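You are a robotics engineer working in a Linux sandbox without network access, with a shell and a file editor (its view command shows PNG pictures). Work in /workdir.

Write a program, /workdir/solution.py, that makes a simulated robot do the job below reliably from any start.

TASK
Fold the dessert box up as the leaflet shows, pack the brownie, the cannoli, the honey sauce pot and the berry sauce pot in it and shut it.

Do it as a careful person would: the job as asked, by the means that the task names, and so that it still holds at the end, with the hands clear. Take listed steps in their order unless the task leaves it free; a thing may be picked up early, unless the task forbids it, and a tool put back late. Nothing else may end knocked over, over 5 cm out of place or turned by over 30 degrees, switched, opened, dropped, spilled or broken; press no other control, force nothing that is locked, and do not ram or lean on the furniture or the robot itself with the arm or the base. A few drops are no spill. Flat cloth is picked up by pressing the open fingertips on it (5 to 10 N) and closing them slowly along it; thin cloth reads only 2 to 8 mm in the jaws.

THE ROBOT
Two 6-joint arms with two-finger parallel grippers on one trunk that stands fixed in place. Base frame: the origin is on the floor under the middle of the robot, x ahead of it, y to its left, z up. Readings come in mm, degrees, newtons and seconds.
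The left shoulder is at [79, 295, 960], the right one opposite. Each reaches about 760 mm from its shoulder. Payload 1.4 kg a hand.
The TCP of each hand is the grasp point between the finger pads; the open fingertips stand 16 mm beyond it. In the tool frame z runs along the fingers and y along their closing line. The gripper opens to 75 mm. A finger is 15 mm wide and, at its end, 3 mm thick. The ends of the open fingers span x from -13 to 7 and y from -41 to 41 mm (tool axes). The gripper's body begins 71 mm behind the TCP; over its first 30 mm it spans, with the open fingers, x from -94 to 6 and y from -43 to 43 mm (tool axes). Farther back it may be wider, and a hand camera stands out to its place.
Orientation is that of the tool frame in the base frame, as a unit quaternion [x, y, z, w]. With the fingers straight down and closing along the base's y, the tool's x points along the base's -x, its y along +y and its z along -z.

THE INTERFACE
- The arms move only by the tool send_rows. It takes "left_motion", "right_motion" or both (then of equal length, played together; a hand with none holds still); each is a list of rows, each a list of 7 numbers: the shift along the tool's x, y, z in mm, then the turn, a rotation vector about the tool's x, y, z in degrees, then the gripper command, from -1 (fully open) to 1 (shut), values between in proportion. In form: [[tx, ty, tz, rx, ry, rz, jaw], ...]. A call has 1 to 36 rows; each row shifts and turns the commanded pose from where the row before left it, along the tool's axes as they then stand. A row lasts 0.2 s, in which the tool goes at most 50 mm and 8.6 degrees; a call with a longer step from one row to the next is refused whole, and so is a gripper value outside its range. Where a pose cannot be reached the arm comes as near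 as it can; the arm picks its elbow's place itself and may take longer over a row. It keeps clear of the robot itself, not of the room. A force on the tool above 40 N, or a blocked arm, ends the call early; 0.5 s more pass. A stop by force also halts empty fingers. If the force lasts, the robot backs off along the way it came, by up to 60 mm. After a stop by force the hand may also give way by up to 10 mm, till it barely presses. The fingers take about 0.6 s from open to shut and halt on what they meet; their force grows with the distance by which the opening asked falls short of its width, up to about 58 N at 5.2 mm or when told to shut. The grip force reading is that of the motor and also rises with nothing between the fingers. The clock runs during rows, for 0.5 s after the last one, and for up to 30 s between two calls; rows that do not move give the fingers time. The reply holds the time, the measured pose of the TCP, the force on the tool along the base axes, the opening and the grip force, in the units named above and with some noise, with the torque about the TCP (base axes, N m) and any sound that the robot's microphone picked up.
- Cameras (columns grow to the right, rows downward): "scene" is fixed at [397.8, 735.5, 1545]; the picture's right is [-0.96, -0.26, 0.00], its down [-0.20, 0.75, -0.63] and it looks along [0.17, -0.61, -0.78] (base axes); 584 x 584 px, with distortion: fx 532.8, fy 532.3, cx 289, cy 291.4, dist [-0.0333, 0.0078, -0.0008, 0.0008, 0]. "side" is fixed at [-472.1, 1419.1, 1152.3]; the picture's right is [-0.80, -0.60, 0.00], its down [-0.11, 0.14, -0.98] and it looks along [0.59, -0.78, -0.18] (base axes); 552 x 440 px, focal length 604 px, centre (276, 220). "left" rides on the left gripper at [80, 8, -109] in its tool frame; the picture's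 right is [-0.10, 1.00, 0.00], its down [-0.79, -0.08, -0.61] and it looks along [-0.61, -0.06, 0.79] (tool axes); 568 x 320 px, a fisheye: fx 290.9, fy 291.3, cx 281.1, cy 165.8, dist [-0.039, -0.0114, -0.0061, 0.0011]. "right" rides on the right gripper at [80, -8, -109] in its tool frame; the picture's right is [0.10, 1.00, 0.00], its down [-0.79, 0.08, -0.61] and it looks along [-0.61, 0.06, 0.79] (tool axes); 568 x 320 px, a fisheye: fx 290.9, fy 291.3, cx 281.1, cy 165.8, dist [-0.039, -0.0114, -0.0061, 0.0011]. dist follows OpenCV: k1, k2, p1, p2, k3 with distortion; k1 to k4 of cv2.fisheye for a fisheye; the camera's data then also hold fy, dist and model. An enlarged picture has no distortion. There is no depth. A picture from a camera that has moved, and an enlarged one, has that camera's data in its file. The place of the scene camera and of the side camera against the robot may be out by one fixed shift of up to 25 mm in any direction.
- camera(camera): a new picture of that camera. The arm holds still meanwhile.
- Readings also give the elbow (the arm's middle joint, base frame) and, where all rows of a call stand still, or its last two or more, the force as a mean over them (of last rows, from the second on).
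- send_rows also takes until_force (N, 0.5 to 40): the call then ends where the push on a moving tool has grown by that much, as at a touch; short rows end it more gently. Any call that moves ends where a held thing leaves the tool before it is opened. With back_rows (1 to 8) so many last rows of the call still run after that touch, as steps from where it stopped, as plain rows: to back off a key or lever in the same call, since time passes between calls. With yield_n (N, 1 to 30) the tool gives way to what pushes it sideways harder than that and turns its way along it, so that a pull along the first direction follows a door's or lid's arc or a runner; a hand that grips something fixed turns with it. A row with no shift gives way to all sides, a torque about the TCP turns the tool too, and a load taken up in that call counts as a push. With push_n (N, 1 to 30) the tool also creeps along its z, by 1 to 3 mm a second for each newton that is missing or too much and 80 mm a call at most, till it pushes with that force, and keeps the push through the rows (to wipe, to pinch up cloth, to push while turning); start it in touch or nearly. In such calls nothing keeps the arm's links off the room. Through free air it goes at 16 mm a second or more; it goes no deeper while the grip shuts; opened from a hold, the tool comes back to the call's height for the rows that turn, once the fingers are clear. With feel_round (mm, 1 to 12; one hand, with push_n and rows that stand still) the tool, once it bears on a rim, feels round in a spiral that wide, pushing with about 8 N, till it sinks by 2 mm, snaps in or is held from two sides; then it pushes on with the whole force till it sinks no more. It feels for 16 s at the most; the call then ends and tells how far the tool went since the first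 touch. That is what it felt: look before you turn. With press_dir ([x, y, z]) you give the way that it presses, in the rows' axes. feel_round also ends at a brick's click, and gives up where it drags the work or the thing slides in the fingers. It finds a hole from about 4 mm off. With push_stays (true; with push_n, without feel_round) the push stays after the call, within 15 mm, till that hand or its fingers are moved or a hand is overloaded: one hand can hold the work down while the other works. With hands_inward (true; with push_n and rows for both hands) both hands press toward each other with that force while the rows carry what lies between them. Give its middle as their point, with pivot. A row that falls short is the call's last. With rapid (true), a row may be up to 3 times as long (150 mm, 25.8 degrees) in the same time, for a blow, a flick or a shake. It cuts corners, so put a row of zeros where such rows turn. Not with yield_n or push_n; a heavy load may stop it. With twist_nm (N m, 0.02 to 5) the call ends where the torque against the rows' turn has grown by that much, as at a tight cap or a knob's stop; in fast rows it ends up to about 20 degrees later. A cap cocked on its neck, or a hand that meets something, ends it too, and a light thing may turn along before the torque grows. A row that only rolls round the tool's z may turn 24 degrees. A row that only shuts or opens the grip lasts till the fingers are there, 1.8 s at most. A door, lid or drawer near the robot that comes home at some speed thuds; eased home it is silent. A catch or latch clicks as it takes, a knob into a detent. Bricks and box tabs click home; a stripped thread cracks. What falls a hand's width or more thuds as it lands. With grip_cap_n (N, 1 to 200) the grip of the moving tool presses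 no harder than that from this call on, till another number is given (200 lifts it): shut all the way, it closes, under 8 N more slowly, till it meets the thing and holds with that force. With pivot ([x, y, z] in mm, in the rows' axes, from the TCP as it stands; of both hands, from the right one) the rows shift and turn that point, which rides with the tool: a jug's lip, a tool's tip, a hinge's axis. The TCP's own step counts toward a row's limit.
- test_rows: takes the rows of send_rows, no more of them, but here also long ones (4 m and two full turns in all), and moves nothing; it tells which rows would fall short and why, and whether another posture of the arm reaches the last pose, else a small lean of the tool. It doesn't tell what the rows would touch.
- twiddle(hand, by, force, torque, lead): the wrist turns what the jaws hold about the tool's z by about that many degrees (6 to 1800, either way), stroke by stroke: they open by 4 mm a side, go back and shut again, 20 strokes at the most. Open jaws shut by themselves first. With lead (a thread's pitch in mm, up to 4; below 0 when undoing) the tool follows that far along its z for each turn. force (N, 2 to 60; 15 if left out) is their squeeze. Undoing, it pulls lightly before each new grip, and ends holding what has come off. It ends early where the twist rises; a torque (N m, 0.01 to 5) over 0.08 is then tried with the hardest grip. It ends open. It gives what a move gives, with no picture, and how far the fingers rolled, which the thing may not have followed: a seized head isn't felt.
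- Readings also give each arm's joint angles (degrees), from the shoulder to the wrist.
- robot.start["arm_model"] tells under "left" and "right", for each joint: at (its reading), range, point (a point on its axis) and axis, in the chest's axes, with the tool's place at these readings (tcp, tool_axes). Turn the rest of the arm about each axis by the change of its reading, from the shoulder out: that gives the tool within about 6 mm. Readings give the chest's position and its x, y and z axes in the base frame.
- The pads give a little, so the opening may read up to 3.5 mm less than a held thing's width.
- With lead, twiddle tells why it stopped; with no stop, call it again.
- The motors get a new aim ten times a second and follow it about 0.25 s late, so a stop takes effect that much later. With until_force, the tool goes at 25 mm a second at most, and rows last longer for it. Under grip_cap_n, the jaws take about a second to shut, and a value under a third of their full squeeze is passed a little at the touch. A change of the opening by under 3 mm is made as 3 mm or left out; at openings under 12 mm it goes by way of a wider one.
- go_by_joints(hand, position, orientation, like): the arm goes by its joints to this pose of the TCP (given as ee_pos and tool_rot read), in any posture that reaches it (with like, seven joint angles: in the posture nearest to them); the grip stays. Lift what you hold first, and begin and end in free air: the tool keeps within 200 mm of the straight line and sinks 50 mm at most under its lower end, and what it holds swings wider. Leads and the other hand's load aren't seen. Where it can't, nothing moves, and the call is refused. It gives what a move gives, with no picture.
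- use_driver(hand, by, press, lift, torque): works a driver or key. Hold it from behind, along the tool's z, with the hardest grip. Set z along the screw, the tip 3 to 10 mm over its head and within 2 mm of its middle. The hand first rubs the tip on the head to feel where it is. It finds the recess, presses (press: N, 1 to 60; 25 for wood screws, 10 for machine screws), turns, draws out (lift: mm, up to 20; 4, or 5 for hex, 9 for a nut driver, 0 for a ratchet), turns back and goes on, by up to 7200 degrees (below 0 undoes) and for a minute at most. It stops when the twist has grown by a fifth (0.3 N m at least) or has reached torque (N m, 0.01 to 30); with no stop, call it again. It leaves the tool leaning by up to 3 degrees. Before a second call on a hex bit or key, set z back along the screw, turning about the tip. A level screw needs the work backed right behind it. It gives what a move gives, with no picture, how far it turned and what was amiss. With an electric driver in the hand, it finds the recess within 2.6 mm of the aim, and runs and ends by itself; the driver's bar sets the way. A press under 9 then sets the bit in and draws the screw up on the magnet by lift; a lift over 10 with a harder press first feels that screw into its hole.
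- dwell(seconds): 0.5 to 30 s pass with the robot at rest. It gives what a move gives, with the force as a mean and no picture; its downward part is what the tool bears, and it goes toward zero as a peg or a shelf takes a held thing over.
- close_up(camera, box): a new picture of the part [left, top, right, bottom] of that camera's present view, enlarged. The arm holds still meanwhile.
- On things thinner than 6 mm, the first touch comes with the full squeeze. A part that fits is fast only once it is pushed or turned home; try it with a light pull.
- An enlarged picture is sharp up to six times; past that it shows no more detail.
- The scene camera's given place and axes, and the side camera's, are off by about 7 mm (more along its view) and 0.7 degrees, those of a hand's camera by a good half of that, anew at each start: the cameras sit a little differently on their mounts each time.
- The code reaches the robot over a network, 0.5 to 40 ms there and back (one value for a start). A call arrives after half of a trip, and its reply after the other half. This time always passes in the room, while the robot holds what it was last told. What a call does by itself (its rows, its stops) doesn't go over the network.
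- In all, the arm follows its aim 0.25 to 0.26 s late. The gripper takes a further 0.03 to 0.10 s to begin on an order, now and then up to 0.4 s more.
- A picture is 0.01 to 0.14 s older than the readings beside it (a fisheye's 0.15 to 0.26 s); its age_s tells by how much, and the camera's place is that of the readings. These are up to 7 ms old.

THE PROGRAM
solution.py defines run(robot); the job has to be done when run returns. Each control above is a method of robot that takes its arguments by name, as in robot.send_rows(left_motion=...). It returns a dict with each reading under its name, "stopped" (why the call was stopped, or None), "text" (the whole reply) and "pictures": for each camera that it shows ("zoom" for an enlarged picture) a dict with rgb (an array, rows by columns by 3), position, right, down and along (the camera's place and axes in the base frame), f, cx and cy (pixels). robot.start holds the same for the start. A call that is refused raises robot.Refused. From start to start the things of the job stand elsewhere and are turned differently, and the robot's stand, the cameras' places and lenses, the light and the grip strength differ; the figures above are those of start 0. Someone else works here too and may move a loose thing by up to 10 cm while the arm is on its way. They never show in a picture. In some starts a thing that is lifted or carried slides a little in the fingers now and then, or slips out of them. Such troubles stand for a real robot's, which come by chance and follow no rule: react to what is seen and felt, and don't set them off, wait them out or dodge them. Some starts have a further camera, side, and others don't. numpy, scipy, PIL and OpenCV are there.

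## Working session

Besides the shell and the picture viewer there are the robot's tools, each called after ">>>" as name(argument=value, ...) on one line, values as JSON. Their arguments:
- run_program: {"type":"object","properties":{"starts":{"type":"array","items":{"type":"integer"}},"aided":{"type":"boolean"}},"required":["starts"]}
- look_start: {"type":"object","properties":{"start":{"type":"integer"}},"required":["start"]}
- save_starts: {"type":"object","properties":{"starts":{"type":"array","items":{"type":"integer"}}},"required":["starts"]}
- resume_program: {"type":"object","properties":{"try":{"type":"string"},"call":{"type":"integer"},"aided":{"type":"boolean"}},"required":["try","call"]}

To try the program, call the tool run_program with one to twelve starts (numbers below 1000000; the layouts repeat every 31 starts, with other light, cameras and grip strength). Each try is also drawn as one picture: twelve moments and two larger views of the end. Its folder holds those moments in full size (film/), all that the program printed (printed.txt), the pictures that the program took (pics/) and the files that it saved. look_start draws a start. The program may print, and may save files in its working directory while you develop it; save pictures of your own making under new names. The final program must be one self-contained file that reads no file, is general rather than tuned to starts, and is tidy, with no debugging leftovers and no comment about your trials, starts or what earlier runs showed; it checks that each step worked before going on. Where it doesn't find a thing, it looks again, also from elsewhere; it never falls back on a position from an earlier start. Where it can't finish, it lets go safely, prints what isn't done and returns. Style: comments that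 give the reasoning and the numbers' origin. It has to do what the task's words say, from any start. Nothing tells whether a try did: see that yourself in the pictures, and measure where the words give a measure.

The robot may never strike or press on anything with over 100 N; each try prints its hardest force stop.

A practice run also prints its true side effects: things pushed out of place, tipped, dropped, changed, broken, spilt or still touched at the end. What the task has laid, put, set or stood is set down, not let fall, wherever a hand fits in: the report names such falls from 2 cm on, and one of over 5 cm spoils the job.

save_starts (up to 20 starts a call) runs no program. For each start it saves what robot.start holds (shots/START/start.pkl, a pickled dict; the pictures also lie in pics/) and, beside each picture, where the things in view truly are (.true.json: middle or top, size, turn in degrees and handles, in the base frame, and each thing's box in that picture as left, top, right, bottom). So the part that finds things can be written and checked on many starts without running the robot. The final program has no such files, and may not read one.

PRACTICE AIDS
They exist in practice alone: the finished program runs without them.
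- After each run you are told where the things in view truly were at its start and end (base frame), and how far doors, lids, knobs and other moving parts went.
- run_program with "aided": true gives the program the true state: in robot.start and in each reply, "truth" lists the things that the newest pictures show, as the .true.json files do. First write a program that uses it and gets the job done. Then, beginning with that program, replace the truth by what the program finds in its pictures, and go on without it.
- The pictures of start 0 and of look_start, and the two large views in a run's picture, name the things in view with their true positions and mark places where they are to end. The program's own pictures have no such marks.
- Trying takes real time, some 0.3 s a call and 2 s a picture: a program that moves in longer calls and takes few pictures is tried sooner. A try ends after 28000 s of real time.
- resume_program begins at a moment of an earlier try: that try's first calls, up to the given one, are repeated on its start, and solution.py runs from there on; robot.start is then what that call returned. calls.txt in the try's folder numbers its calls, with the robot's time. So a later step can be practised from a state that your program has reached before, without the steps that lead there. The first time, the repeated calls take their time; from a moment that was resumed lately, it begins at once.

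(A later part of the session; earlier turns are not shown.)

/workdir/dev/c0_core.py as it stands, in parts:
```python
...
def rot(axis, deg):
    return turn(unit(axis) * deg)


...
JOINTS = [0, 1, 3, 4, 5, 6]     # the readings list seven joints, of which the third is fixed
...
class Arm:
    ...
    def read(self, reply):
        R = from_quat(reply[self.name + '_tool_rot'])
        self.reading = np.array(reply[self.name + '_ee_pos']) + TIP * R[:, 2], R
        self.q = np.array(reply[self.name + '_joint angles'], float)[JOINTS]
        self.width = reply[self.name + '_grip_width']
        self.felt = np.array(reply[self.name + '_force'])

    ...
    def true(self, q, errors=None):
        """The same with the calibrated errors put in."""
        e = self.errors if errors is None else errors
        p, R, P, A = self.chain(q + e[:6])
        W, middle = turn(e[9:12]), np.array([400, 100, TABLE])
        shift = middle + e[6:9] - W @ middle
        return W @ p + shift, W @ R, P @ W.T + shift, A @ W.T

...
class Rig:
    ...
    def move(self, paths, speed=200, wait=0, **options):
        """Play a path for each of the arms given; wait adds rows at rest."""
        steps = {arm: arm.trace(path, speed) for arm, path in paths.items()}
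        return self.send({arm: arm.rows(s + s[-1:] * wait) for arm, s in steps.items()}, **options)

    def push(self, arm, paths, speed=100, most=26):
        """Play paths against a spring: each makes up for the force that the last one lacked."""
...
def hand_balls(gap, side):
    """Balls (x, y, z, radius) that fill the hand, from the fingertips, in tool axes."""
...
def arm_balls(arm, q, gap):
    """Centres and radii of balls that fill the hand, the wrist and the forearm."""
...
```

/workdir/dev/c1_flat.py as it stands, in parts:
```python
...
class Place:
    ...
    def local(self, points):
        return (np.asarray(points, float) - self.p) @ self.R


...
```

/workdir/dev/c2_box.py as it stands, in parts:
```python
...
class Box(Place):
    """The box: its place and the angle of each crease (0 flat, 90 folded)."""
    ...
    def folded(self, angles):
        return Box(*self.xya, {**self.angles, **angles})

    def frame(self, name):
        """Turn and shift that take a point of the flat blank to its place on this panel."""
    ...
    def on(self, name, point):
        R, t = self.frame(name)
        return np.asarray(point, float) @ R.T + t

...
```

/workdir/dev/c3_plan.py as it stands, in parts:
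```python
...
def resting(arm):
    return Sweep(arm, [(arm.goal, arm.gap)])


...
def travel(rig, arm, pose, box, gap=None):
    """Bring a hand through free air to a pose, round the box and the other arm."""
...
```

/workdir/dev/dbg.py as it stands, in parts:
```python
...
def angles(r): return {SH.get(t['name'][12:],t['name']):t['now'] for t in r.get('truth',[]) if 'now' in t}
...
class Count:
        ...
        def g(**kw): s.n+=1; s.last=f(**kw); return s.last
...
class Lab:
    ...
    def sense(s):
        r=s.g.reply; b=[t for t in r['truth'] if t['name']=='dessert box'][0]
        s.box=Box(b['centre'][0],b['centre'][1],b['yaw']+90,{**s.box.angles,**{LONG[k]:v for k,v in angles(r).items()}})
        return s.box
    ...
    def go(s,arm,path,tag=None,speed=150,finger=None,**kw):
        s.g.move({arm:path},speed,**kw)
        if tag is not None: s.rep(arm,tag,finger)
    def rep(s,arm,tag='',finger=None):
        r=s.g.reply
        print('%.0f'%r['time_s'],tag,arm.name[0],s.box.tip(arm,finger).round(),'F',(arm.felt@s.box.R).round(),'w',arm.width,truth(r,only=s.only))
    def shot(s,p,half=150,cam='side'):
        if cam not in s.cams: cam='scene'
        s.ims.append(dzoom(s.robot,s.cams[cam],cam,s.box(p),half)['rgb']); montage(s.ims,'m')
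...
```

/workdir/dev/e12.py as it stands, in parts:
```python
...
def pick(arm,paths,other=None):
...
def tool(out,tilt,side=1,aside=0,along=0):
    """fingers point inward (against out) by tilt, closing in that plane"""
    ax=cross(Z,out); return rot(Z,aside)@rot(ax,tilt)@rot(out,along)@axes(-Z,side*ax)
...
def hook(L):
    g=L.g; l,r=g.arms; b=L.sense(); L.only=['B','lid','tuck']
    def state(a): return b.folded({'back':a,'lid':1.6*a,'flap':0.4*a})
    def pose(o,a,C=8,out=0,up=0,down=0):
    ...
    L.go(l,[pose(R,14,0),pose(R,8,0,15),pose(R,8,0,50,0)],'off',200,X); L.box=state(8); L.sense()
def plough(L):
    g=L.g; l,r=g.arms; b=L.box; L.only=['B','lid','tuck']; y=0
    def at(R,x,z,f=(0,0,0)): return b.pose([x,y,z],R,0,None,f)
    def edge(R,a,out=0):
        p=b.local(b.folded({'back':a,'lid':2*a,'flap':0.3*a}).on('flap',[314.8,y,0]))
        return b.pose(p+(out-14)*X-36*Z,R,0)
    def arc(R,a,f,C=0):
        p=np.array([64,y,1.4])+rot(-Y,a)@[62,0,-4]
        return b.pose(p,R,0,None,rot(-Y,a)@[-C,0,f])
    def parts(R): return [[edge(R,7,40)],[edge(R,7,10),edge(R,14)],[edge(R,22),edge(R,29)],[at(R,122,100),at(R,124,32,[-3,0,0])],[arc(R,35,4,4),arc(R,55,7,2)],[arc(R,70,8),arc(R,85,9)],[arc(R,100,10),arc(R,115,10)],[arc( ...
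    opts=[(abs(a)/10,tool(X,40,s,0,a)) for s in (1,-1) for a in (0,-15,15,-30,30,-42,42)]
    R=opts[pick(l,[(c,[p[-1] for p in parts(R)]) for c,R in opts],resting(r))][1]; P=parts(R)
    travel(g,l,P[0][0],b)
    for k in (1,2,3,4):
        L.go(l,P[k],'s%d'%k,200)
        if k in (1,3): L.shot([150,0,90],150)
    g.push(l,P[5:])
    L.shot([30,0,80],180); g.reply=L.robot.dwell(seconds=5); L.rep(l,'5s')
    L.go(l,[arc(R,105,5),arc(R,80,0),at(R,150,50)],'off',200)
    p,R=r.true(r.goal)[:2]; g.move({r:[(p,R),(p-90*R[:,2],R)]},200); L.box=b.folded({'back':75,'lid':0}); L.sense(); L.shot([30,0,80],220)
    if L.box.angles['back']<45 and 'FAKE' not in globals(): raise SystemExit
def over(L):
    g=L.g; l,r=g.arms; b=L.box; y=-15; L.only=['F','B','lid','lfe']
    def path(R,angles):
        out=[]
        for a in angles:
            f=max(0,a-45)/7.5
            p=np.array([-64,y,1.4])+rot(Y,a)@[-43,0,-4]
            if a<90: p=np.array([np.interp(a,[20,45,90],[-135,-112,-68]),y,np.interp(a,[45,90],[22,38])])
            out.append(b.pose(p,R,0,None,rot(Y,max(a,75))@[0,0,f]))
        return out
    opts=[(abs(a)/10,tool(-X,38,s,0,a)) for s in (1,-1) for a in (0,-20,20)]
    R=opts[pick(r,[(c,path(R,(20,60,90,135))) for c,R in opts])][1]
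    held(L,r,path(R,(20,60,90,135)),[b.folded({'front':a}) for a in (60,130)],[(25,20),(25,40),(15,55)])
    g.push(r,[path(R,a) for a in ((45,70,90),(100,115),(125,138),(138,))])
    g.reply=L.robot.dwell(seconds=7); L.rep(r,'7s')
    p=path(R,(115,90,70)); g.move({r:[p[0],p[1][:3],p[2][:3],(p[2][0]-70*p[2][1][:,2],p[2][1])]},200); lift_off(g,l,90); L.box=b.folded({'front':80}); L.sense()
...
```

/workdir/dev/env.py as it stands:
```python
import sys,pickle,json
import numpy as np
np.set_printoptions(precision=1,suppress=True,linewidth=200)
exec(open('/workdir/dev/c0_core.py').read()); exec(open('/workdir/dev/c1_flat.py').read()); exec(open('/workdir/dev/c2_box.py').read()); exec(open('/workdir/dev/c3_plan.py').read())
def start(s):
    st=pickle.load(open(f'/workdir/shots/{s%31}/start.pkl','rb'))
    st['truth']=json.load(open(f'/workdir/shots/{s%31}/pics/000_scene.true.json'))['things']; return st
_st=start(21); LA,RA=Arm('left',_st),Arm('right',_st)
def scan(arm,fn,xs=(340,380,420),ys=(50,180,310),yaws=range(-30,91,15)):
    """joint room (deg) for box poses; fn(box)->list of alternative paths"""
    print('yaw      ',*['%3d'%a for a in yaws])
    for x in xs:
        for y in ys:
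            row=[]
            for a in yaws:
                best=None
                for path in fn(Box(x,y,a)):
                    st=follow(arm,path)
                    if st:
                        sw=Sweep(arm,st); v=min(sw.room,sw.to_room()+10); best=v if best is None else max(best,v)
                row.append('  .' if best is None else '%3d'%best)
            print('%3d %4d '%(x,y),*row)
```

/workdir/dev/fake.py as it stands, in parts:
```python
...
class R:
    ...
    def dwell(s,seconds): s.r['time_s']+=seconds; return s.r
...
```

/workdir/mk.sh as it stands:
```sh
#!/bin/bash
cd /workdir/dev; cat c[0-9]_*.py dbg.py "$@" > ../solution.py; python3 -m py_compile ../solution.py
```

>>> resume_program(try="027_start21", call=28, aided=true)

```text
start 21: the program ran to its end; ended at 96 s after 27 calls; force stops 0; side effects: none; picture: runs/028_start21/film.png
truly, at the start (base frame, mm): dessert box middle [386.0, 152.0, 741.0], turned -87.0 degrees; brownie middle [471.0, -182.0, 762.0], turned -103.0 degrees; dessert box inside top [390.0, 152.0, 743.0], turned -87.0 degrees; cannoli middle [546.0, -178.0, 763.0], turned -91.0 degrees; honey sauce pot middle [399.0, -141.0, 762.0], turned -95.0 degrees; berry sauce pot middle [329.0, -190.0, 762.0], turned -95.0 degrees; dessert box front wall middle [290.0, 147.0, 741.0], turned to 0.0 degrees (shut 90.0, open 0.0); dessert box right front ear middle [297.0, 19.0, 741.0], turned to -0.0 degrees (shut 90.0, open 0.0); dessert box right outer wall middle [392.0, 16.0, 741.0], turned to 0.0 degrees (shut 90.0, open 0.0); dessert box left front ear middle [284.0, 276.0, 741.0], turned to -0.0 degrees (shut 90.0, open 0.0); dessert box left outer wall middle [379.0, 288.0,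 741.0], turned to 0.0 degrees (shut 90.0, open 0.0); dessert box right wall top middle [394.0, -20.0, 741.0], turned to 0.0 degrees (shut 90.0, open 0.0); dessert box back wall middle [482.0, 157.0, 741.0], turned to -0.0 degrees (shut 90.0, open 0.0); dessert box left wall top middle [378.0, 324.0, 741.0], turned to 0.0 degrees (shut 90.0, open 0.0); dessert box right inner wall middle [396.0, -55.0, 741.0], turned to 0.0 degrees (shut 90.0, open 0.0); dessert box right back ear middle [487.0, 28.0, 741.0], turned to 0.0 degrees (shut 90.0, open 0.0)
truly, at the end (base frame, mm): dessert box middle [393.0, 155.0, 742.0], turned -16.0 degrees; brownie middle [471.0, -182.0, 762.0], turned -103.0 degrees; dessert box inside top [394.0, 159.0, 743.0], turned -16.0 degrees; cannoli middle [546.0, -179.0, 763.0], turned -91.0 degrees; honey sauce pot middle [399.0, -141.0, 762.0], turned -95.0 degrees; berry sauce pot middle [329.0, -191.0, 762.0], turned -95.0 degrees; dessert box lid middle [444.0, 339.0, 744.0], turned to 2.5 degrees (shut 90.0, open 0.0); dessert box front wall middle [369.0, 71.0, 764.0], turned to 43.1 degrees (shut 90.0, open 0.0); dessert box back wall middle [419.0, 248.0, 741.0], turned to -0.0 degrees (shut 90.0, open 0.0); dessert box left lid wing middle [333.0, 372.0, 744.0], turned to -0.0 degrees (shut 90.0, open 0.0); dessert box tuck flap middle [469.0, 427.0, 748.0], turned to 0.2 degrees (shut 90.0, open 0.0); dessert box right lid wing middle [557.0, 309.0, 745.0], turned to 0.8 degrees (shut 90.0, open 0.0); dessert box left back ear middle [294.0, 281.0, 742.0], turned to 0.0 degrees (shut 90.0, open 0.0); dessert box right front ear middle [493.0, 37.0, 763.0], turned to -0.0 degrees (shut 90.0, open 0.0); dessert box left front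 ear middle [245.0, 106.0, 763.0], turned to 0.0 degrees (shut 90.0, open 0.0); dessert box right back ear middle [542.0, 212.0, 742.0], turned to 1.2 degrees (shut 90.0, open 0.0)
truly, parts that move: dessert box front wall turns from 90 (shut) to 0 (open) degrees: 0 at the start, 0 to 83 on the way, 43.1 at the end; dessert box right front ear turns from 90 (shut) to 0 (open) degrees: -0 at the start, -0 to -0 on the way, -0 at the end; dessert box right outer wall turns from 90 (shut) to 0 (open) degrees: 0 at the start, 0 to 0.8 on the way, 0.2 at the end; dessert box left front ear turns from 90 (shut) to 0 (open) degrees: -0 at the start, -0 to -0 on the way, 0 at the end; dessert box left outer wall turns from 90 (shut) to 0 (open) degrees: 0 at the start, 0 to 0.2 on the way, 0.1 at the end; dessert box right wall top turns from 90 (shut) to 0 (open) degrees: 0 at the start, 0 to 0 on the way, 0 at the end; dessert box back wall turns from 90 (shut) to 0 (open) degrees: -0 at the start, -0.1 to 9.5 on the way, -0 at the end; dessert box left wall top turns from 90 (shut) to 0 (open) degrees: 0 at the start, 0 to 0 on the way, -0 at the end
pick (16.5, 5)
(1, -35)
63 above l [325.  14.   7.] F [ 0. -1.  2.] w 75.0 box(392,153,741,y74,t0) 
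64 down l [327.  11.   1.] F [ 3. -2.  9.] w 74.9 box(392,153,741,y74,t0) 
65 in l [317.   8.   3.] F [11. -2.  2.] w 75.0 box(392,153,741,y74,t0) 
66 lift2 l [316.   8.  18.] F [ 8. -0. -4.] w 75.0 box(392,153,741,y74,t0) B=2 lid=2
67 lift5 l [312.   9.  49.] F [ 6. -1. -2.] w 75.0 box(392,153,741,y74,t0) B=5 lid=7 tuck=2
69 lift9 l [301.  10.  89.] F [11. -4. -0.] w 75.0 box(392,153,741,y74,t0) B=10 lid=13 tuck=5
70 lift14 l [254.  12. 138.] F [ 4. -3. -0.] w 75.0 box(392,153,741,y74,t0) lid=2
71 lift20 l [217.  11. 182.] F [ 5. -3.  1.] w 75.0 box(392,154,741,y74,t0) 
74 3s l [217.  11. 182.] F [ 5. -3.  1.] w 75.0 box(392,154,741,y74,t0) 
76 off l [355.   5.  79.] F [-7.  4.  1.] w 75.0 box(392,154,741,y74,t0) lid=2
## hook: call 39 t 76.1 box(392,154,741,y74,t0) F=43 lid=2
pick (17.0, 3)
79 s1 l [249.   0. 109.] F [ 7. -3. -0.] w 4.1 box(392,154,741,y74,t0) lid=2
80 s2 l [102.   3. 183.] F [ 4. -4.  1.] w 0.0 box(392,154,741,y74,t0) 
82 s3 l [105.  17.  29.] F [ 0. -1.  2.] w 0.0 box(392,154,741,y74,t0) lid=2
83 s4 l [73. 10. 62.] F [ 4. -3. -1.] w 0.0 box(392,154,741,y74,t0) lid=2
84   push [36. 20. 72.] e [-37.  20.   9.] f [-9.  0.  1.] box(392,154,741,y74,t0) lid=2
85   push [26. 21. 50.] e [-16.  21.  -9.] f [-5. -1. -6.] box(392,154,741,y74,t0) lid=2
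86   push [27. 13. 33.] e [  1.  13. -17.] f [-1. -2. -7.] box(392,154,741,y74,t0) lid=2
87   push [30.  6. 33.] e [  5.   6. -17.] f [-1. -2. -3.] box(392,154,741,y74,t0) lid=2
92 5s l [30.  6. 33.] F [ 2. -0. -0.] w 0.0 box(392,154,741,y74,t0) lid=2
94 off l [154.  -2.  48.] F [-4.  3.  1.] w 0.0 box(392,154,741,y74,t0) lid=2
```

```bash
cd /workdir
python3 - <<'E'
s=open('dev/e12.py').read()
a=s.index("    def state(a): return b.folded({'back':a"); b=s.index("def plough")
s=s[:a]+'''    def state(a): return b.folded({'back':np.interp(a,[0,12,25],[0,8,11]),'lid':a,'flap':min(5,0.3*a)})
    def pose(R,a,C=8,out=0,up=0,down=0):
        f=state(a); p=b.local(f.on('flap',[314.8,10,0]))+out*X+up*Z
        return b.pose(p,R,75,X,b.R.T@f.frame('flap')[0]@[-C,0,min(1.2,a/8)]-down*Z)
    opts=[(abs(a)/10,tool(X,10,s,0,a)) for s in (1,-1) for a in (0,-15,15,-25,25)]
    R=opts[pick(l,[(c,[pose(R,0,0,12,45)]+[pose(R,a) for a in (0,20,50)]+[pose(R,20,0,30,0)]) for c,R in opts],resting(r))][1]
    travel(g,l,pose(R,0,0,14,45),b)
    g.move({l:[pose(R,0,0,14,12)]},120); L.rep(l,'above',X)
    L.go(l,[pose(R,0,0,12),pose(R,0,0,12,down=3)],'down',40,X)
    L.go(l,[pose(R,0,0,0,down=3),pose(R,0,8,down=2)],'in',40,X)
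    for a,C in ((6,8),(14,7.5),(28,7),(45,6)):
        L.go(l,[pose(R,a*0.75,C),pose(R,a,C)],'lift%d'%a,150,X)
    g.reply=L.robot.dwell(seconds=3); L.rep(l,'3s',X)
    L.go(l,[pose(R,35,1),pose(R,22,0,10),pose(R,20,0,30,0)],'off',200,X); L.box=b.folded({'lid':20}); L.sense()
    if L.box.angles['lid']<10 and 'FAKE' not in globals(): raise SystemExit
'''+s[b:]
s=s.replace("""b.folded({'back':a,'lid':2*a,'flap':0.3*a})""","""b.folded({'back':max(0,a-20)*0.38,'lid':a-max(0,a-20)*0.38,'flap':3})""")
s=s.replace("[[edge(R,7,40)],[edge(R,7,10),edge(R,14)],[edge(R,22),edge(R,29)]","[[edge(R,17,40)],[edge(R,17,10),edge(R,30),edge(R,42)],[edge(R,55),edge(R,68),edge(R,82)]")
open('dev/e12.py','w').write(s)
E
./mk.sh e12.py; python3 dev/fake.py 21 v | grep -v ' box(' | cut -c1-110
```

```text
pick (20.0, 3)
pick (18.5, 1)
pick (17.0, 3)
pick (20.0, 3)
hold 19 [25.  20.   2.8] [ 22. -41. -88.] [-42.  78. -47.] work room 57 54 t 0.4
  FAKE arms near right 11 call 34
  FAKE arms near right 11 call 35
fake ok 21 74 s 37 calls
```

>>> resume_program(try="027_start21", call=28, aided=true)

```text
start 21: the program ran to its end; ended at 98 s after 26 calls; force stops 0; side effects: none; picture: runs/029_start21/film.png
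truly, at the start (base frame, mm): dessert box middle [386.0, 152.0, 741.0], turned -87.0 degrees; brownie middle [471.0, -182.0, 762.0], turned -103.0 degrees; dessert box inside top [390.0, 152.0, 743.0], turned -87.0 degrees; cannoli middle [546.0, -178.0, 763.0], turned -91.0 degrees; honey sauce pot middle [399.0, -141.0, 762.0], turned -95.0 degrees; berry sauce pot middle [329.0, -190.0, 762.0], turned -95.0 degrees; dessert box front wall middle [290.0, 147.0, 741.0], turned to 0.0 degrees (shut 90.0, open 0.0); dessert box right front ear middle [297.0, 19.0, 741.0], turned to -0.0 degrees (shut 90.0, open 0.0); dessert box right outer wall middle [392.0, 16.0, 741.0], turned to 0.0 degrees (shut 90.0, open 0.0); dessert box left front ear middle [284.0, 276.0, 741.0], turned to -0.0 degrees (shut 90.0, open 0.0); dessert box left outer wall middle [379.0, 288.0, 741.0], turned to 0.0 degrees (shut 90.0, open 0.0); dessert box right wall top middle [394.0, -20.0, 741.0], turned to 0.0 degrees (shut 90.0, open 0.0); dessert box back wall middle [482.0, 157.0, 741.0], turned to -0.0 degrees (shut 90.0, open 0.0); dessert box left wall top middle [378.0, 324.0, 741.0], turned to 0.0 degrees (shut 90.0, open 0.0); dessert box right inner wall middle [396.0, -55.0, 741.0], turned to 0.0 degrees (shut 90.0, open 0.0); dessert box right back ear middle [487.0, 28.0, 741.0], turned to 0.0 degrees (shut 90.0, open 0.0)
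truly, at the end (base frame, mm): dessert box middle [393.0, 155.0, 741.0], turned -16.0 degrees; brownie middle [471.0, -182.0, 762.0], turned -103.0 degrees; dessert box inside top [394.0, 159.0, 743.0], turned -16.0 degrees; cannoli middle [546.0, -179.0, 763.0], turned -91.0 degrees; honey sauce pot middle [399.0, -141.0, 762.0], turned -95.0 degrees; berry sauce pot middle [329.0, -191.0, 762.0], turned -95.0 degrees; dessert box lid middle [425.0, 270.0, 819.0], turned to 83.4 degrees (shut 90.0, open 0.0); dessert box front wall middle [369.0, 71.0, 764.0], turned to 43.1 degrees (shut 90.0, open 0.0); dessert box back wall middle [419.0, 247.0, 749.0], turned to 13.7 degrees (shut 90.0, open 0.0); dessert box tuck flap middle [426.0, 273.0, 908.0], turned to -28.0 degrees (shut 90.0, open 0.0); dessert box left lid wing middle [313.0, 302.0, 820.0], turned to -1.3 degrees (shut 90.0, open 0.0); dessert box right lid wing middle [537.0, 239.0, 820.0], turned to -1.3 degrees (shut 90.0, open 0.0); dessert box left back ear middle [294.0, 281.0, 749.0], turned to 0.0 degrees (shut 90.0, open 0.0); dessert box right front ear middle [493.0, 37.0, 763.0], turned to -0.0 degrees (shut 90.0, open 0.0); dessert box left front ear middle [245.0, 106.0, 763.0], turned to 0.0 degrees (shut 90.0, open 0.0); dessert box right back ear middle [542.0, 211.0, 749.0], turned to 1.2 degrees (shut 90.0, open 0.0)
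truly, parts that move: dessert box front wall turns from 90 (shut) to 0 (open) degrees: 0 at the start, 0 to 43.2 on the way, 43.1 at the end; dessert box right front ear turns from 90 (shut) to 0 (open) degrees: -0 at the start, -0 to -0 on the way, -0 at the end; dessert box right outer wall turns from 90 (shut) to 0 (open) degrees: 0 at the start, 0 to 0.2 on the way, 0.2 at the end; dessert box left front ear turns from 90 (shut) to 0 (open) degrees: -0 at the start, -0 to -0 on the way, 0 at the end; dessert box left outer wall turns from 90 (shut) to 0 (open) degrees: 0 at the start, 0 to 0.2 on the way, 0.2 at the end; dessert box right wall top turns from 90 (shut) to 0 (open) degrees: 0 at the start, 0 to 0 on the way, 0 at the end; dessert box back wall turns from 90 (shut) to 0 (open) degrees: -0 at the start, -0 to 35.1 on the way, 13.7 at the end; dessert box left wall top turns from 90 (shut) to 0 (open) degrees: 0 at the start, 0 to 0 on the way, -0 at the end
pick (18.5, 1)
63 above l [326.  14.   6.] F [-0.  0.  2.] w 75.0 box(392,153,741,y74,t0) 
64 down l [327.  12.   1.] F [2. 0. 9.] w 75.0 box(392,153,741,y74,t0) 
65 in l [317.   9.   3.] F [11. -2.  3.] w 75.0 box(392,153,741,y74,t0) 
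66 lift6 l [313.   9.  39.] F [ 7.  1. -3.] w 75.0 box(392,153,741,y74,t0) B=4 lid=6 tuck=1
67 lift14 l [300.   8.  85.] F [ 7. -0. -1.] w 75.0 box(392,153,741,y74,t0) B=9 lid=12 tuck=5
68 lift28 l [269.   8. 133.] F [ 5. -1.  0.] w 75.0 box(392,153,741,y74,t0) B=10 lid=29 tuck=6
70 lift45 l [224.   9. 166.] F [ 6. -6.  3.] w 75.0 box(392,153,741,y74,t0) B=6 lid=52 tuck=6
73 3s l [224.   9. 166.] F [ 6. -6.  3.] w 75.0 box(392,154,741,y74,t0) B=5 lid=53 tuck=6
75 off l [311.  14. 106.] F [-5.  6. -1.] w 75.0 box(392,154,741,y74,t0) lid=20
## hook: call 38 t 74.7 box(392,154,741,y74,t0) F=43 lid=20
pick (17.0, 3)
79 s1 l [255.   1. 100.] F [ 6. -3. -0.] w 0.0 box(392,154,741,y74,t0) B=5 lid=37 tuck=1
81 s2 l [137.   1. 177.] F [ 6. -3.  0.] w 0.0 box(392,154,741,y74,t0) B=15 lid=72 tuck=3
83 s3 l [128.   1.  28.] F [5. 0. 4.] w 0.0 box(392,154,741,y74,t0) B=3 lid=99 tuck=1
84 s4 l [96. -2. 53.] F [ 7. -1. -1.] w 0.0 box(392,154,741,y74,t0) B=10 lid=122 tuck=1
85   push [47. 10. 72.] e [-27.  10.  10.] f [-9.  0.  1.] box(392,154,741,y74,t0) B=11 lid=135 tuck=1
86   push [32. 11. 65.] e [-9. 11.  6.] f [-6. -0. -5.] box(392,154,741,y74,t0) B=19 lid=138 tuck=-6
87   push [17. 12. 52.] e [-9. 12.  1.] f [ -5.  -3. -11.] box(392,154,741,y74,t0) B=32 lid=139 tuck=-45
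88   push [15. 13. 49.] e [-11.  13.  -1.] f [ -5.  -4. -13.] box(392,154,741,y74,t0) B=35 lid=140 tuck=-51
93 5s l [15. 13. 49.] F [ 6.  5. 16.] w 0.0 box(392,154,741,y74,t0) B=35 lid=140 tuck=-54
95 off l [153.  -1.  49.] F [-5.  4.  2.] w 0.0 box(392,154,741,y74,t0) B=14 lid=84 tuck=-28
```

View /workdir/runs/029_start21/m.png

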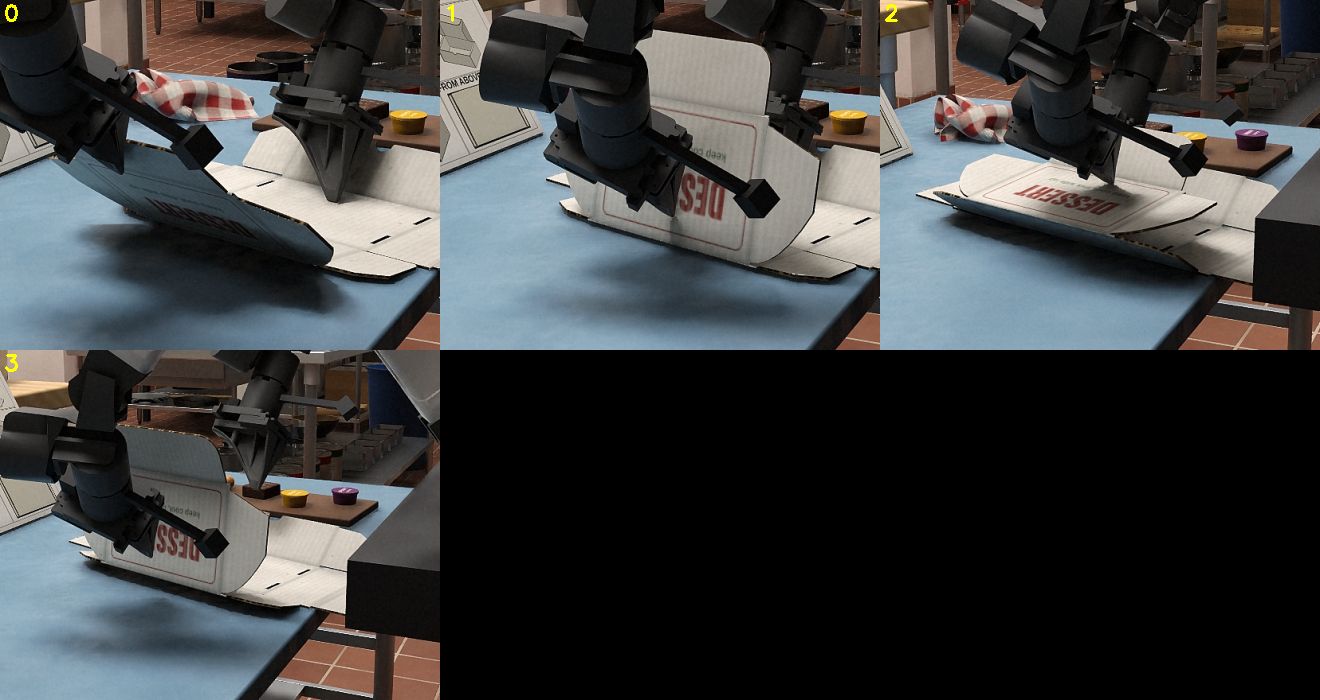

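```bash
cd /workdir
python3 - <<'E'
s=open('dev/e12.py').read()
a=s.index("def plough"); b=s.index("def over")
s=s[:a]+'''def plough(L):
    g=L.g; l,r=g.arms; b=L.box; L.only=['B','lid','tuck']; y=0
    def at(R,x,z,f=(0,0,0)): return b.pose([x,y,z],R,0,None,f)
    def edge(R,a,out=0):
        p=b.local(b.folded({'back':max(0,a-20)*0.2,'lid':a-max(0,a-20)*0.2,'flap':3}).on('flap',[314.8,y,0]))
        return b.pose(p+out*X+40*R[:,2],R,0)
    def arc(R,a,f=None):
        p=np.array([64,y,1.4])+rot(-Y,a)@[np.interp(a,[20,70],[66,50]),0,-3]
        return b.pose(p,R,0,None,rot(-Y,a)@[-np.interp(a,[0,40,80],[9,6,0]),0,np.interp(a,[0,14,60],[0,5,7]) if f is None else f])
    def parts(R): return [[edge(R,17,45)],[edge(R,17,10),edge(R,30),edge(R,42),edge(R,55),edge(R,68),edge(R,78)],[at(R,147,90),at(R,143,25)],[at(R,143,3),at(R,143,3,[0,0,-2]),at(R,131,3,[-9,0,-1])],[arc(R,8),arc(R,16)],[arc(R,28),arc(R,40)],[arc(R,55),arc(R,70)],[arc(R,85),arc(R,100)],[arc(R,115),arc(R,134)],[arc(R,134)]]
    opts=[(abs(a)/10,tool(X,48,s,0,a)) for s in (1,-1) for a in (0,-15,15,-30,30,-42,42)]
    R=opts[pick(l,[(c,[p[-1] for p in parts(R)]) for c,R in opts],resting(r))][1]; P=parts(R)
    travel(g,l,P[0][0],b)
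    for k in (1,2,3,4,5):
        L.go(l,P[k],'s%d'%k,200 if k<3 else 70)
        if k in (3,5): L.shot([120,0,40],110)
    if L.sense().angles['back']<20 and 'FAKE' not in globals(): raise SystemExit
    g.push(l,P[6:])
    L.shot([30,0,80],180); g.reply=L.robot.dwell(seconds=5); L.rep(l,'5s')
    L.go(l,[arc(R,105,4),arc(R,80,0),at(R,150,50)],'off',200)
    p,R=r.true(r.goal)[:2]; g.move({r:[(p,R),(p-90*R[:,2],R)]},200); L.box=b.folded({'back':75,'lid':0}); L.sense(); L.shot([30,0,80],220)
    if L.box.angles['back']<45 and 'FAKE' not in globals(): raise SystemExit
'''+s[b:]
open('dev/e12.py','w').write(s)
E
./mk.sh e12.py; python3 dev/fake.py 21 v | grep -v ' box(' | cut -c1-110
```

```text
pick (20.0, 3)
pick (18.5, 1)
pick (np.float64(10.178703201133477), 5)
pick (20.0, 3)
hold 19 [25.  20.   2.8] [ 22. -41. -88.] [-42.  78. -47.] work room 57 54 t 0.4
  FAKE arms near right 11 call 35
  FAKE arms near right 11 call 36
fake ok 21 76 s 38 calls
```

>>> resume_program(try="029_start21", call=38, aided=true)

```text
start 21: the program crashed; ended at 84 s after 4 calls; force stops 1, the hardest at 40 N; side effects: dessert box is still touched; dessert box lid is still touched; picture: runs/030_start21/film.png
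truly, at the start (base frame, mm): dessert box middle [386.0, 152.0, 741.0], turned -87.0 degrees; brownie middle [471.0, -182.0, 762.0], turned -103.0 degrees; dessert box inside top [390.0, 152.0, 743.0], turned -87.0 degrees; cannoli middle [546.0, -178.0, 763.0], turned -91.0 degrees; honey sauce pot middle [399.0, -141.0, 762.0], turned -95.0 degrees; berry sauce pot middle [329.0, -190.0, 762.0], turned -95.0 degrees; dessert box front wall middle [290.0, 147.0, 741.0], turned to 0.0 degrees (shut 90.0, open 0.0); dessert box right front ear middle [297.0, 19.0, 741.0], turned to -0.0 degrees (shut 90.0, open 0.0); dessert box right outer wall middle [392.0, 16.0, 741.0], turned to 0.0 degrees (shut 90.0, open 0.0); dessert box left front ear middle [284.0, 276.0, 741.0], turned to -0.0 degrees (shut 90.0, open 0.0); dessert box left outer wall middle [379.0, 288.0, 741.0], turned to 0.0 degrees (shut 90.0, open 0.0); dessert box right wall top middle [394.0, -20.0, 741.0], turned to 0.0 degrees (shut 90.0, open 0.0); dessert box back wall middle [482.0, 157.0, 741.0], turned to -0.0 degrees (shut 90.0, open 0.0); dessert box left wall top middle [378.0, 324.0, 741.0], turned to 0.0 degrees (shut 90.0, open 0.0); dessert box right inner wall middle [396.0, -55.0, 741.0], turned to 0.0 degrees (shut 90.0, open 0.0); dessert box right back ear middle [487.0, 28.0, 741.0], turned to 0.0 degrees (shut 90.0, open 0.0)
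truly, at the end (base frame, mm): dessert box middle [392.0, 154.0, 741.0], turned -16.0 degrees; brownie middle [471.0, -182.0, 762.0], turned -103.0 degrees; dessert box inside top [393.0, 157.0, 743.0], turned -16.0 degrees; cannoli middle [546.0, -179.0, 763.0], turned -91.0 degrees; honey sauce pot middle [399.0, -141.0, 762.0], turned -95.0 degrees; berry sauce pot middle [329.0, -191.0, 762.0], turned -95.0 degrees; dessert box back wall middle [418.0, 247.0, 745.0], turned to 5.9 degrees (shut 90.0, open 0.0); dessert box front wall middle [368.0, 69.0, 764.0], turned to 43.1 degrees (shut 90.0, open 0.0); dessert box lid middle [432.0, 298.0, 807.0], turned to 64.7 degrees (shut 90.0, open 0.0); dessert box left lid wing middle [320.0, 329.0, 808.0], turned to 0.0 degrees (shut 90.0, open 0.0); dessert box left back ear middle [293.0, 280.0, 745.0], turned to 0.0 degrees (shut 90.0, open 0.0); dessert box right front ear middle [492.0, 35.0, 763.0], turned to -0.0 degrees (shut 90.0, open 0.0); dessert box right outer wall middle [523.0, 117.0, 742.0], turned to 0.2 degrees (shut 90.0, open 0.0); dessert box right lid wing middle [544.0, 266.0, 808.0], turned to 0.9 degrees (shut 90.0, open 0.0); dessert box left front ear middle [244.0, 105.0, 763.0], turned to 0.0 degrees (shut 90.0, open 0.0); dessert box left outer wall middle [261.0, 190.0, 742.0], turned to 0.2 degrees (shut 90.0, open 0.0)
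truly, parts that move: dessert box front wall turns from 90 (shut) to 0 (open) degrees: 0 at the start, 0 to 43.2 on the way, 43.1 at the end; dessert box right front ear turns from 90 (shut) to 0 (open) degrees: -0 at the start, -0 to -0 on the way, -0 at the end; dessert box right outer wall turns from 90 (shut) to 0 (open) degrees: 0 at the start, 0 to 0.2 on the way, 0.2 at the end; dessert box left front ear turns from 90 (shut) to 0 (open) degrees: -0 at the start, -0 to -0 on the way, 0 at the end; dessert box left outer wall turns from 90 (shut) to 0 (open) degrees: 0 at the start, 0 to 0.2 on the way, 0.2 at the end; dessert box right wall top turns from 90 (shut) to 0 (open) degrees: 0 at the start, 0 to 0 on the way, 0 at the end; dessert box back wall turns from 90 (shut) to 0 (open) degrees: -0 at the start, -0 to 14.7 on the way, 5.9 at the end; dessert box left wall top turns from 90 (shut) to 0 (open) degrees: 0 at the start, 0 to 0 on the way, -0 at the end
pick (np.float64(10.178519820016891), 5)
80 s1 l [146. -27. 177.] F [ 6. -3. -0.] w 0.0 box(392,154,741,y74,t0) B=15 lid=69 tuck=2
82 s2 l [142.   6.  22.] F [3. 1. 3.] w 0.0 box(392,154,741,y74,t0) B=4 lid=65 tuck=1
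  !! 83.8 stopped in row 5 (left hand): the force on the tool passed its limit at 40 N (the readings are from after the stop); the commanded pose is now the measured one
stop
```

```bash
cd /workdir; python3 - <<'E'
exec(open('/workdir/dev/env.py').read())
L=pickle.load(open('runs/030_start21/log.pkl','rb'))
ck=pickle.load(open('dev/ck/21_hook_74.7.pkl','rb')); LA.__dict__.update(ck['left'])
b=Box(392,154,74)
for e in L[-3:]:
    r=e['r']; q=np.array(r['left_joint angles'])[JOINTS]; p,R,P,A=LA.true(q)
    c,rad=arm_balls(LA,q,0); k=np.argsort(c[:,2]-rad)[:3]
    print(r['time_s'],q,e['goal']['left'],b.local(p),r['left_force'],r['left_wrist_torque'],'z',b.R.T@R[:,2]*100,'x',b.R.T@R[:,0]*100,[(i,round(c[i,2]-rad[i]-740)) for i in k],'aim',b.local(e['aim']['left'][0]))
print(hand_balls(0,1)[k])
E
ls runs/030_start21/film
```

```text
80.5 [-19.9  17.8 111.4  25.2  35.7  -6.8] [-19.5  17.7 111.8  24.9  35.1  -6. ] [146.3 -26.8 176.6] [4.8, 4.7, -0.1] [-0.1, 0.04, -0.07] z [-54.1 -67.2 -50.6] x [-49.2  74.1 -45.7] [(np.int64(17), 172), (np.int64(0), 175), (np.int64(18), 175)] aim [142.4 -24.7 182.6]
82.0 [-22.9  39.  125.   -3.7  34.4 -11. ] [-22.5  38.7 124.5  -4.5  34.1 -11.2] [141.9   5.8  21.6] [0.1, 3.4, 2.9] [-0.2, 0.04, -0.09] z [-55.2 -66.2 -50.6] x [-51.2  74.9 -42.1] [(np.int64(17), 17), (np.int64(18), 20), (np.int64(0), 20)] aim [139.5   9.7   9.5]
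83.8 [-21.5  42.7 126.5 -10.5  33.9  -8.1] [-20.8  42.5 126.9 -13.1  34.6  -8.3] [129.8   5.4   3.8] [0.3, 0.8, -0.5] [-0.16, 0.04, -0.03] z [-56.4 -66.1 -49.5] x [-52.   75.  -40.9] [(np.int64(17), -1), (np.int64(18), 2), (np.int64(0), 2)] aim [85.9 27.1  7.4]
[[ 4.   2.  -2.   2.5]
 [-3.   2.  -2.   2.5]
 [ 4.  -2.  -2.   2.5]]
00_58s.png
01_58s.png
02_63s.png
03_63s.png
04_68s.png
05_68s.png
06_75s.png
07_75s.png
08_80s.png
09_80s.png
10_84s.png
11_84s.png
```

View /workdir/runs/030_start21/film/10_84s.png

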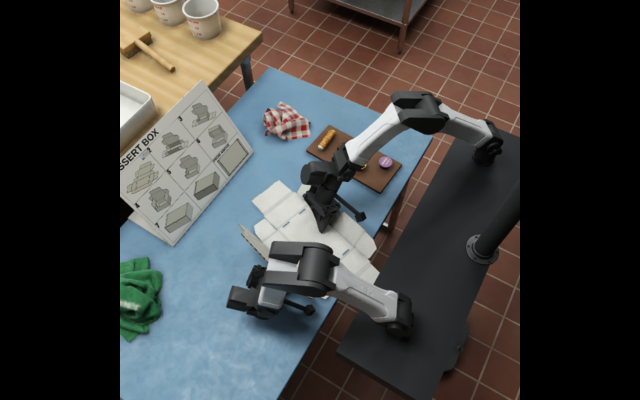

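```bash
cd /workdir
python3 - <<'E'
s=open('dev/e12.py').read()
a=s.index("    def parts(R): return [[edge(R,17,45)]"); b=s.index("    if L.sense().angles['back']<20")
s=s[:a]+'''    def parts(o):
        H,R=tool(X,42,o[0],0,o[1]),tool(X,48,o[0],0,o[2])
        return [[edge(H,17,45)],[edge(H,17,10),edge(H,30),edge(H,42),edge(H,55),edge(H,68),edge(H,78)],[at(H,147,110),at(R,143,22)],[at(R,143,3),at(R,143,3,[0,0,-1]),at(R,131,3,[-3,0,-1]),at(R,131,3,[-9,0,-1])],[arc(R,8),arc(R,16)],[arc(R,28),arc(R,40)],[arc(R,55),arc(R,70)],[arc(R,85),arc(R,100)],[arc(R,115),arc(R,134)],[arc(R,134)]]
    opts=[(abs(a)/10+abs(c)/4,(s,a,c)) for s in (1,-1) for a in (0,-15,15,-30,30,-42,42) for c in (0,a/2)]
    o=opts[pick(l,[(c,[p[-1] for p in parts(R)]) for c,R in opts],resting(r))][1]; P=parts(o); R=tool(X,48,o[0],0,o[2]); print(o)
    travel(g,l,P[0][0],b)
    for k in (1,2,3,4,5):
        L.go(l,P[k],'s%d'%k,[0,200,200,35,70,70][k])
        if k in (3,5): L.shot([120,0,40],110)
'''+s[b:]
open('dev/e12.py','w').write(s)
E
./mk.sh e12.py; python3 dev/fake.py 21 v | grep -v ' box(' | cut -c1-110
```

```text
pick (20.0, 3)
pick (18.5, 1)
pick (np.float64(10.781047801218733), 7)
(1, -30, -15.0)
pick (20.0, 3)
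hold 19 [25.  20.   2.8] [ 22. -41. -88.] [-42.  78. -47.] work room 57 54 t 0.4
  FAKE arms near right 11 call 35
  FAKE arms near right 11 call 36
fake ok 21 76 s 38 calls
```

>>> resume_program(try="029_start21", call=38, aided=true)

```text
start 21: the program ran to its end; ended at 129 s after 29 calls; force stops 0; side effects: none; picture: runs/031_start21/film.png
truly, at the start (base frame, mm): dessert box middle [386.0, 152.0, 741.0], turned -87.0 degrees; brownie middle [471.0, -182.0, 762.0], turned -103.0 degrees; dessert box inside top [390.0, 152.0, 743.0], turned -87.0 degrees; cannoli middle [546.0, -178.0, 763.0], turned -91.0 degrees; honey sauce pot middle [399.0, -141.0, 762.0], turned -95.0 degrees; berry sauce pot middle [329.0, -190.0, 762.0], turned -95.0 degrees; dessert box front wall middle [290.0, 147.0, 741.0], turned to 0.0 degrees (shut 90.0, open 0.0); dessert box right front ear middle [297.0, 19.0, 741.0], turned to -0.0 degrees (shut 90.0, open 0.0); dessert box right outer wall middle [392.0, 16.0, 741.0], turned to 0.0 degrees (shut 90.0, open 0.0); dessert box left front ear middle [284.0, 276.0, 741.0], turned to -0.0 degrees (shut 90.0, open 0.0); dessert box left outer wall middle [379.0, 288.0, 741.0], turned to 0.0 degrees (shut 90.0, open 0.0); dessert box right wall top middle [394.0, -20.0, 741.0], turned to 0.0 degrees (shut 90.0, open 0.0); dessert box back wall middle [482.0, 157.0, 741.0], turned to -0.0 degrees (shut 90.0, open 0.0); dessert box left wall top middle [378.0, 324.0, 741.0], turned to 0.0 degrees (shut 90.0, open 0.0); dessert box right inner wall middle [396.0, -55.0, 741.0], turned to 0.0 degrees (shut 90.0, open 0.0); dessert box right back ear middle [487.0, 28.0, 741.0], turned to 0.0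 degrees (shut 90.0, open 0.0)
truly, at the end (base frame, mm): dessert box middle [404.0, 150.0, 741.0], turned -15.0 degrees; brownie middle [471.0, -182.0, 762.0], turned -103.0 degrees; dessert box inside top [405.0, 154.0, 743.0], turned -15.0 degrees; cannoli middle [546.0, -179.0, 763.0], turned -91.0 degrees; honey sauce pot middle [399.0, -141.0, 762.0], turned -95.0 degrees; berry sauce pot middle [329.0, -191.0, 762.0], turned -95.0 degrees; dessert box lid middle [434.0, 259.0, 859.0], turned to 0.2 degrees (shut 90.0, open 0.0); dessert box front wall middle [386.0, 83.0, 773.0], turned to 79.3 degrees (shut 90.0, open 0.0); dessert box back wall middle [425.0, 224.0, 772.0], turned to 67.5 degrees (shut 90.0, open 0.0); dessert box left lid wing middle [322.0, 290.0, 860.0], turned to 0.0 degrees (shut 90.0, open 0.0); dessert box left back ear middle [301.0, 258.0, 770.0], turned to 0.0 degrees (shut 90.0, open 0.0); dessert box tuck flap middle [444.0, 292.0, 944.0], turned to -0.5 degrees (shut 90.0, open 0.0); dessert box left outer wall middle [273.0, 186.0, 742.0], turned to 0.0 degrees (shut 90.0, open 0.0); dessert box left front ear middle [262.0, 117.0, 772.0], turned to -1.2 degrees (shut 90.0, open 0.0); dessert box right front ear middle [510.0, 48.0, 772.0], turned to -1.2 degrees (shut 90.0, open 0.0); dessert box right lid wing middle [546.0, 228.0, 861.0], turned to 0.9 degrees (shut 90.0, open 0.0)
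truly, parts that move: dessert box front wall turns from 90 (shut) to 0 (open) degrees: 0 at the start, 0 to 134.8 on the way, 79.3 at the end; dessert box right front ear turns from 90 (shut) to 0 (open) degrees: -0 at the start, -1.2 to -0 on the way, -1.2 at the end; dessert box right outer wall turns from 90 (shut) to 0 (open) degrees: 0 at the start, 0 to 0.2 on the way, 0 at the end; dessert box left front ear turns from 90 (shut) to 0 (open) degrees: -0 at the start, -1.2 to -0 on the way, -1.2 at the end; dessert box left outer wall turns from 90 (shut) to 0 (open) degrees: 0 at the start, 0 to 0.2 on the way, 0 at the end; dessert box right wall top turns from 90 (shut) to 0 (open) degrees: 0 at the start, 0 to 0 on the way, 0 at the end; dessert box back wall turns from 90 (shut) to 0 (open) degrees: -0 at the start, -0 to 129.2 on the way, 67.5 at the end; dessert box left wall top turns from 90 (shut) to 0 (open) degrees: 0 at the start, 0 to 0 on the way, -0 at the end
pick (np.float64(10.720777682109116), 7)
(1, -30, -15.0)
80 s1 l [145. -20. 170.] F [ 6. -3.  1.] w 0.0 box(392,154,741,y74,t0) B=14 lid=70 tuck=3
82 s2 l [144.  -2.  17.] F [-4.  5.  2.] w 0.0 box(392,154,741,y74,t0) B=2 lid=61 tuck=1
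84 s3 l [131.   3.   1.] F [13. -3. -0.] w 0.0 box(392,154,741,y74,t0) B=4 lid=61 tuck=1
85 s4 l [127.   3.  15.] F [13. -3. -6.] w 0.0 box(392,154,741,y74,t0) B=18 lid=47 tuck=1
86 s5 l [105.   2.  41.] F [ 8. -4. -4.] w 0.0 box(392,154,741,y74,t0) B=50 lid=36
87   push [70.  6. 50.] e [-14.   6.   3.] f [-7. -0.  1.] box(392,154,741,y74,t0) B=87 lid=36
88   push [53.  2. 56.] e [-5.  2.  5.] f [-5. -0. -1.] box(392,154,741,y74,t0) B=103 lid=18
89   push [45. -2. 33.] e [13. -2. -7.] f [-2. -0. -5.] box(392,154,741,y74,t0) B=121 lid=-6
90   push [42. -2. 31.] e [10. -2. -9.] f [-5. -1. -5.] box(392,154,741,y74,t0) B=127 lid=-14
96 5s l [42. -2. 31.] F [ 9. -1.  6.] w 0.0 box(392,154,741,y74,t0) B=129 lid=-18
97 off l [152.  -6.  47.] F [-4.  4.  1.] w 0.0 box(392,154,741,y74,t0) B=68
## plough: call 56 t 100.4 box(392,155,741,y74,t0) B=68 F=43 rw=1
pick (20.0, 3)
hold 23 [25.  20.   2.8] [ -4. -64. -77.] [  5.  76. -64.] work room 56 54 t 0.3
111 hold l [20.  9.  5.] F [ 2. 12. 27.] w 0.0 box(402,151,741,y74,t0) B=68 F=43
114   push [-62. -18.  45.] e [ 6. -3.  1.] f [ 6. -0.  0.] box(402,151,741,y74,t0) B=68 F=97
115   push [-39. -12.  44.] e [10.  3.  2.] f [ 7.  0. -3.] box(402,151,741,y75,t0) B=68 F=119
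116   push [-31. -13.  29.] e [ 4.  2. -4.] f [ 4. -0. -7.] box(402,151,741,y75,t0) B=68 F=134
117   push [-32. -14.  29.] e [ 3.  1. -4.] f [ 3. -0. -5.] box(402,151,741,y75,t0) B=68 F=135
124 7s r [-32. -14.  29.] F [-5.  3.  6.] w 0.0 box(403,151,741,y75,t0) B=68 F=135 lfe=-1
## over: call 67 t 128.6 box(404,150,741,y75,t0) B=68 F=79 lfe=-1 rfe=-1 rw=1
```

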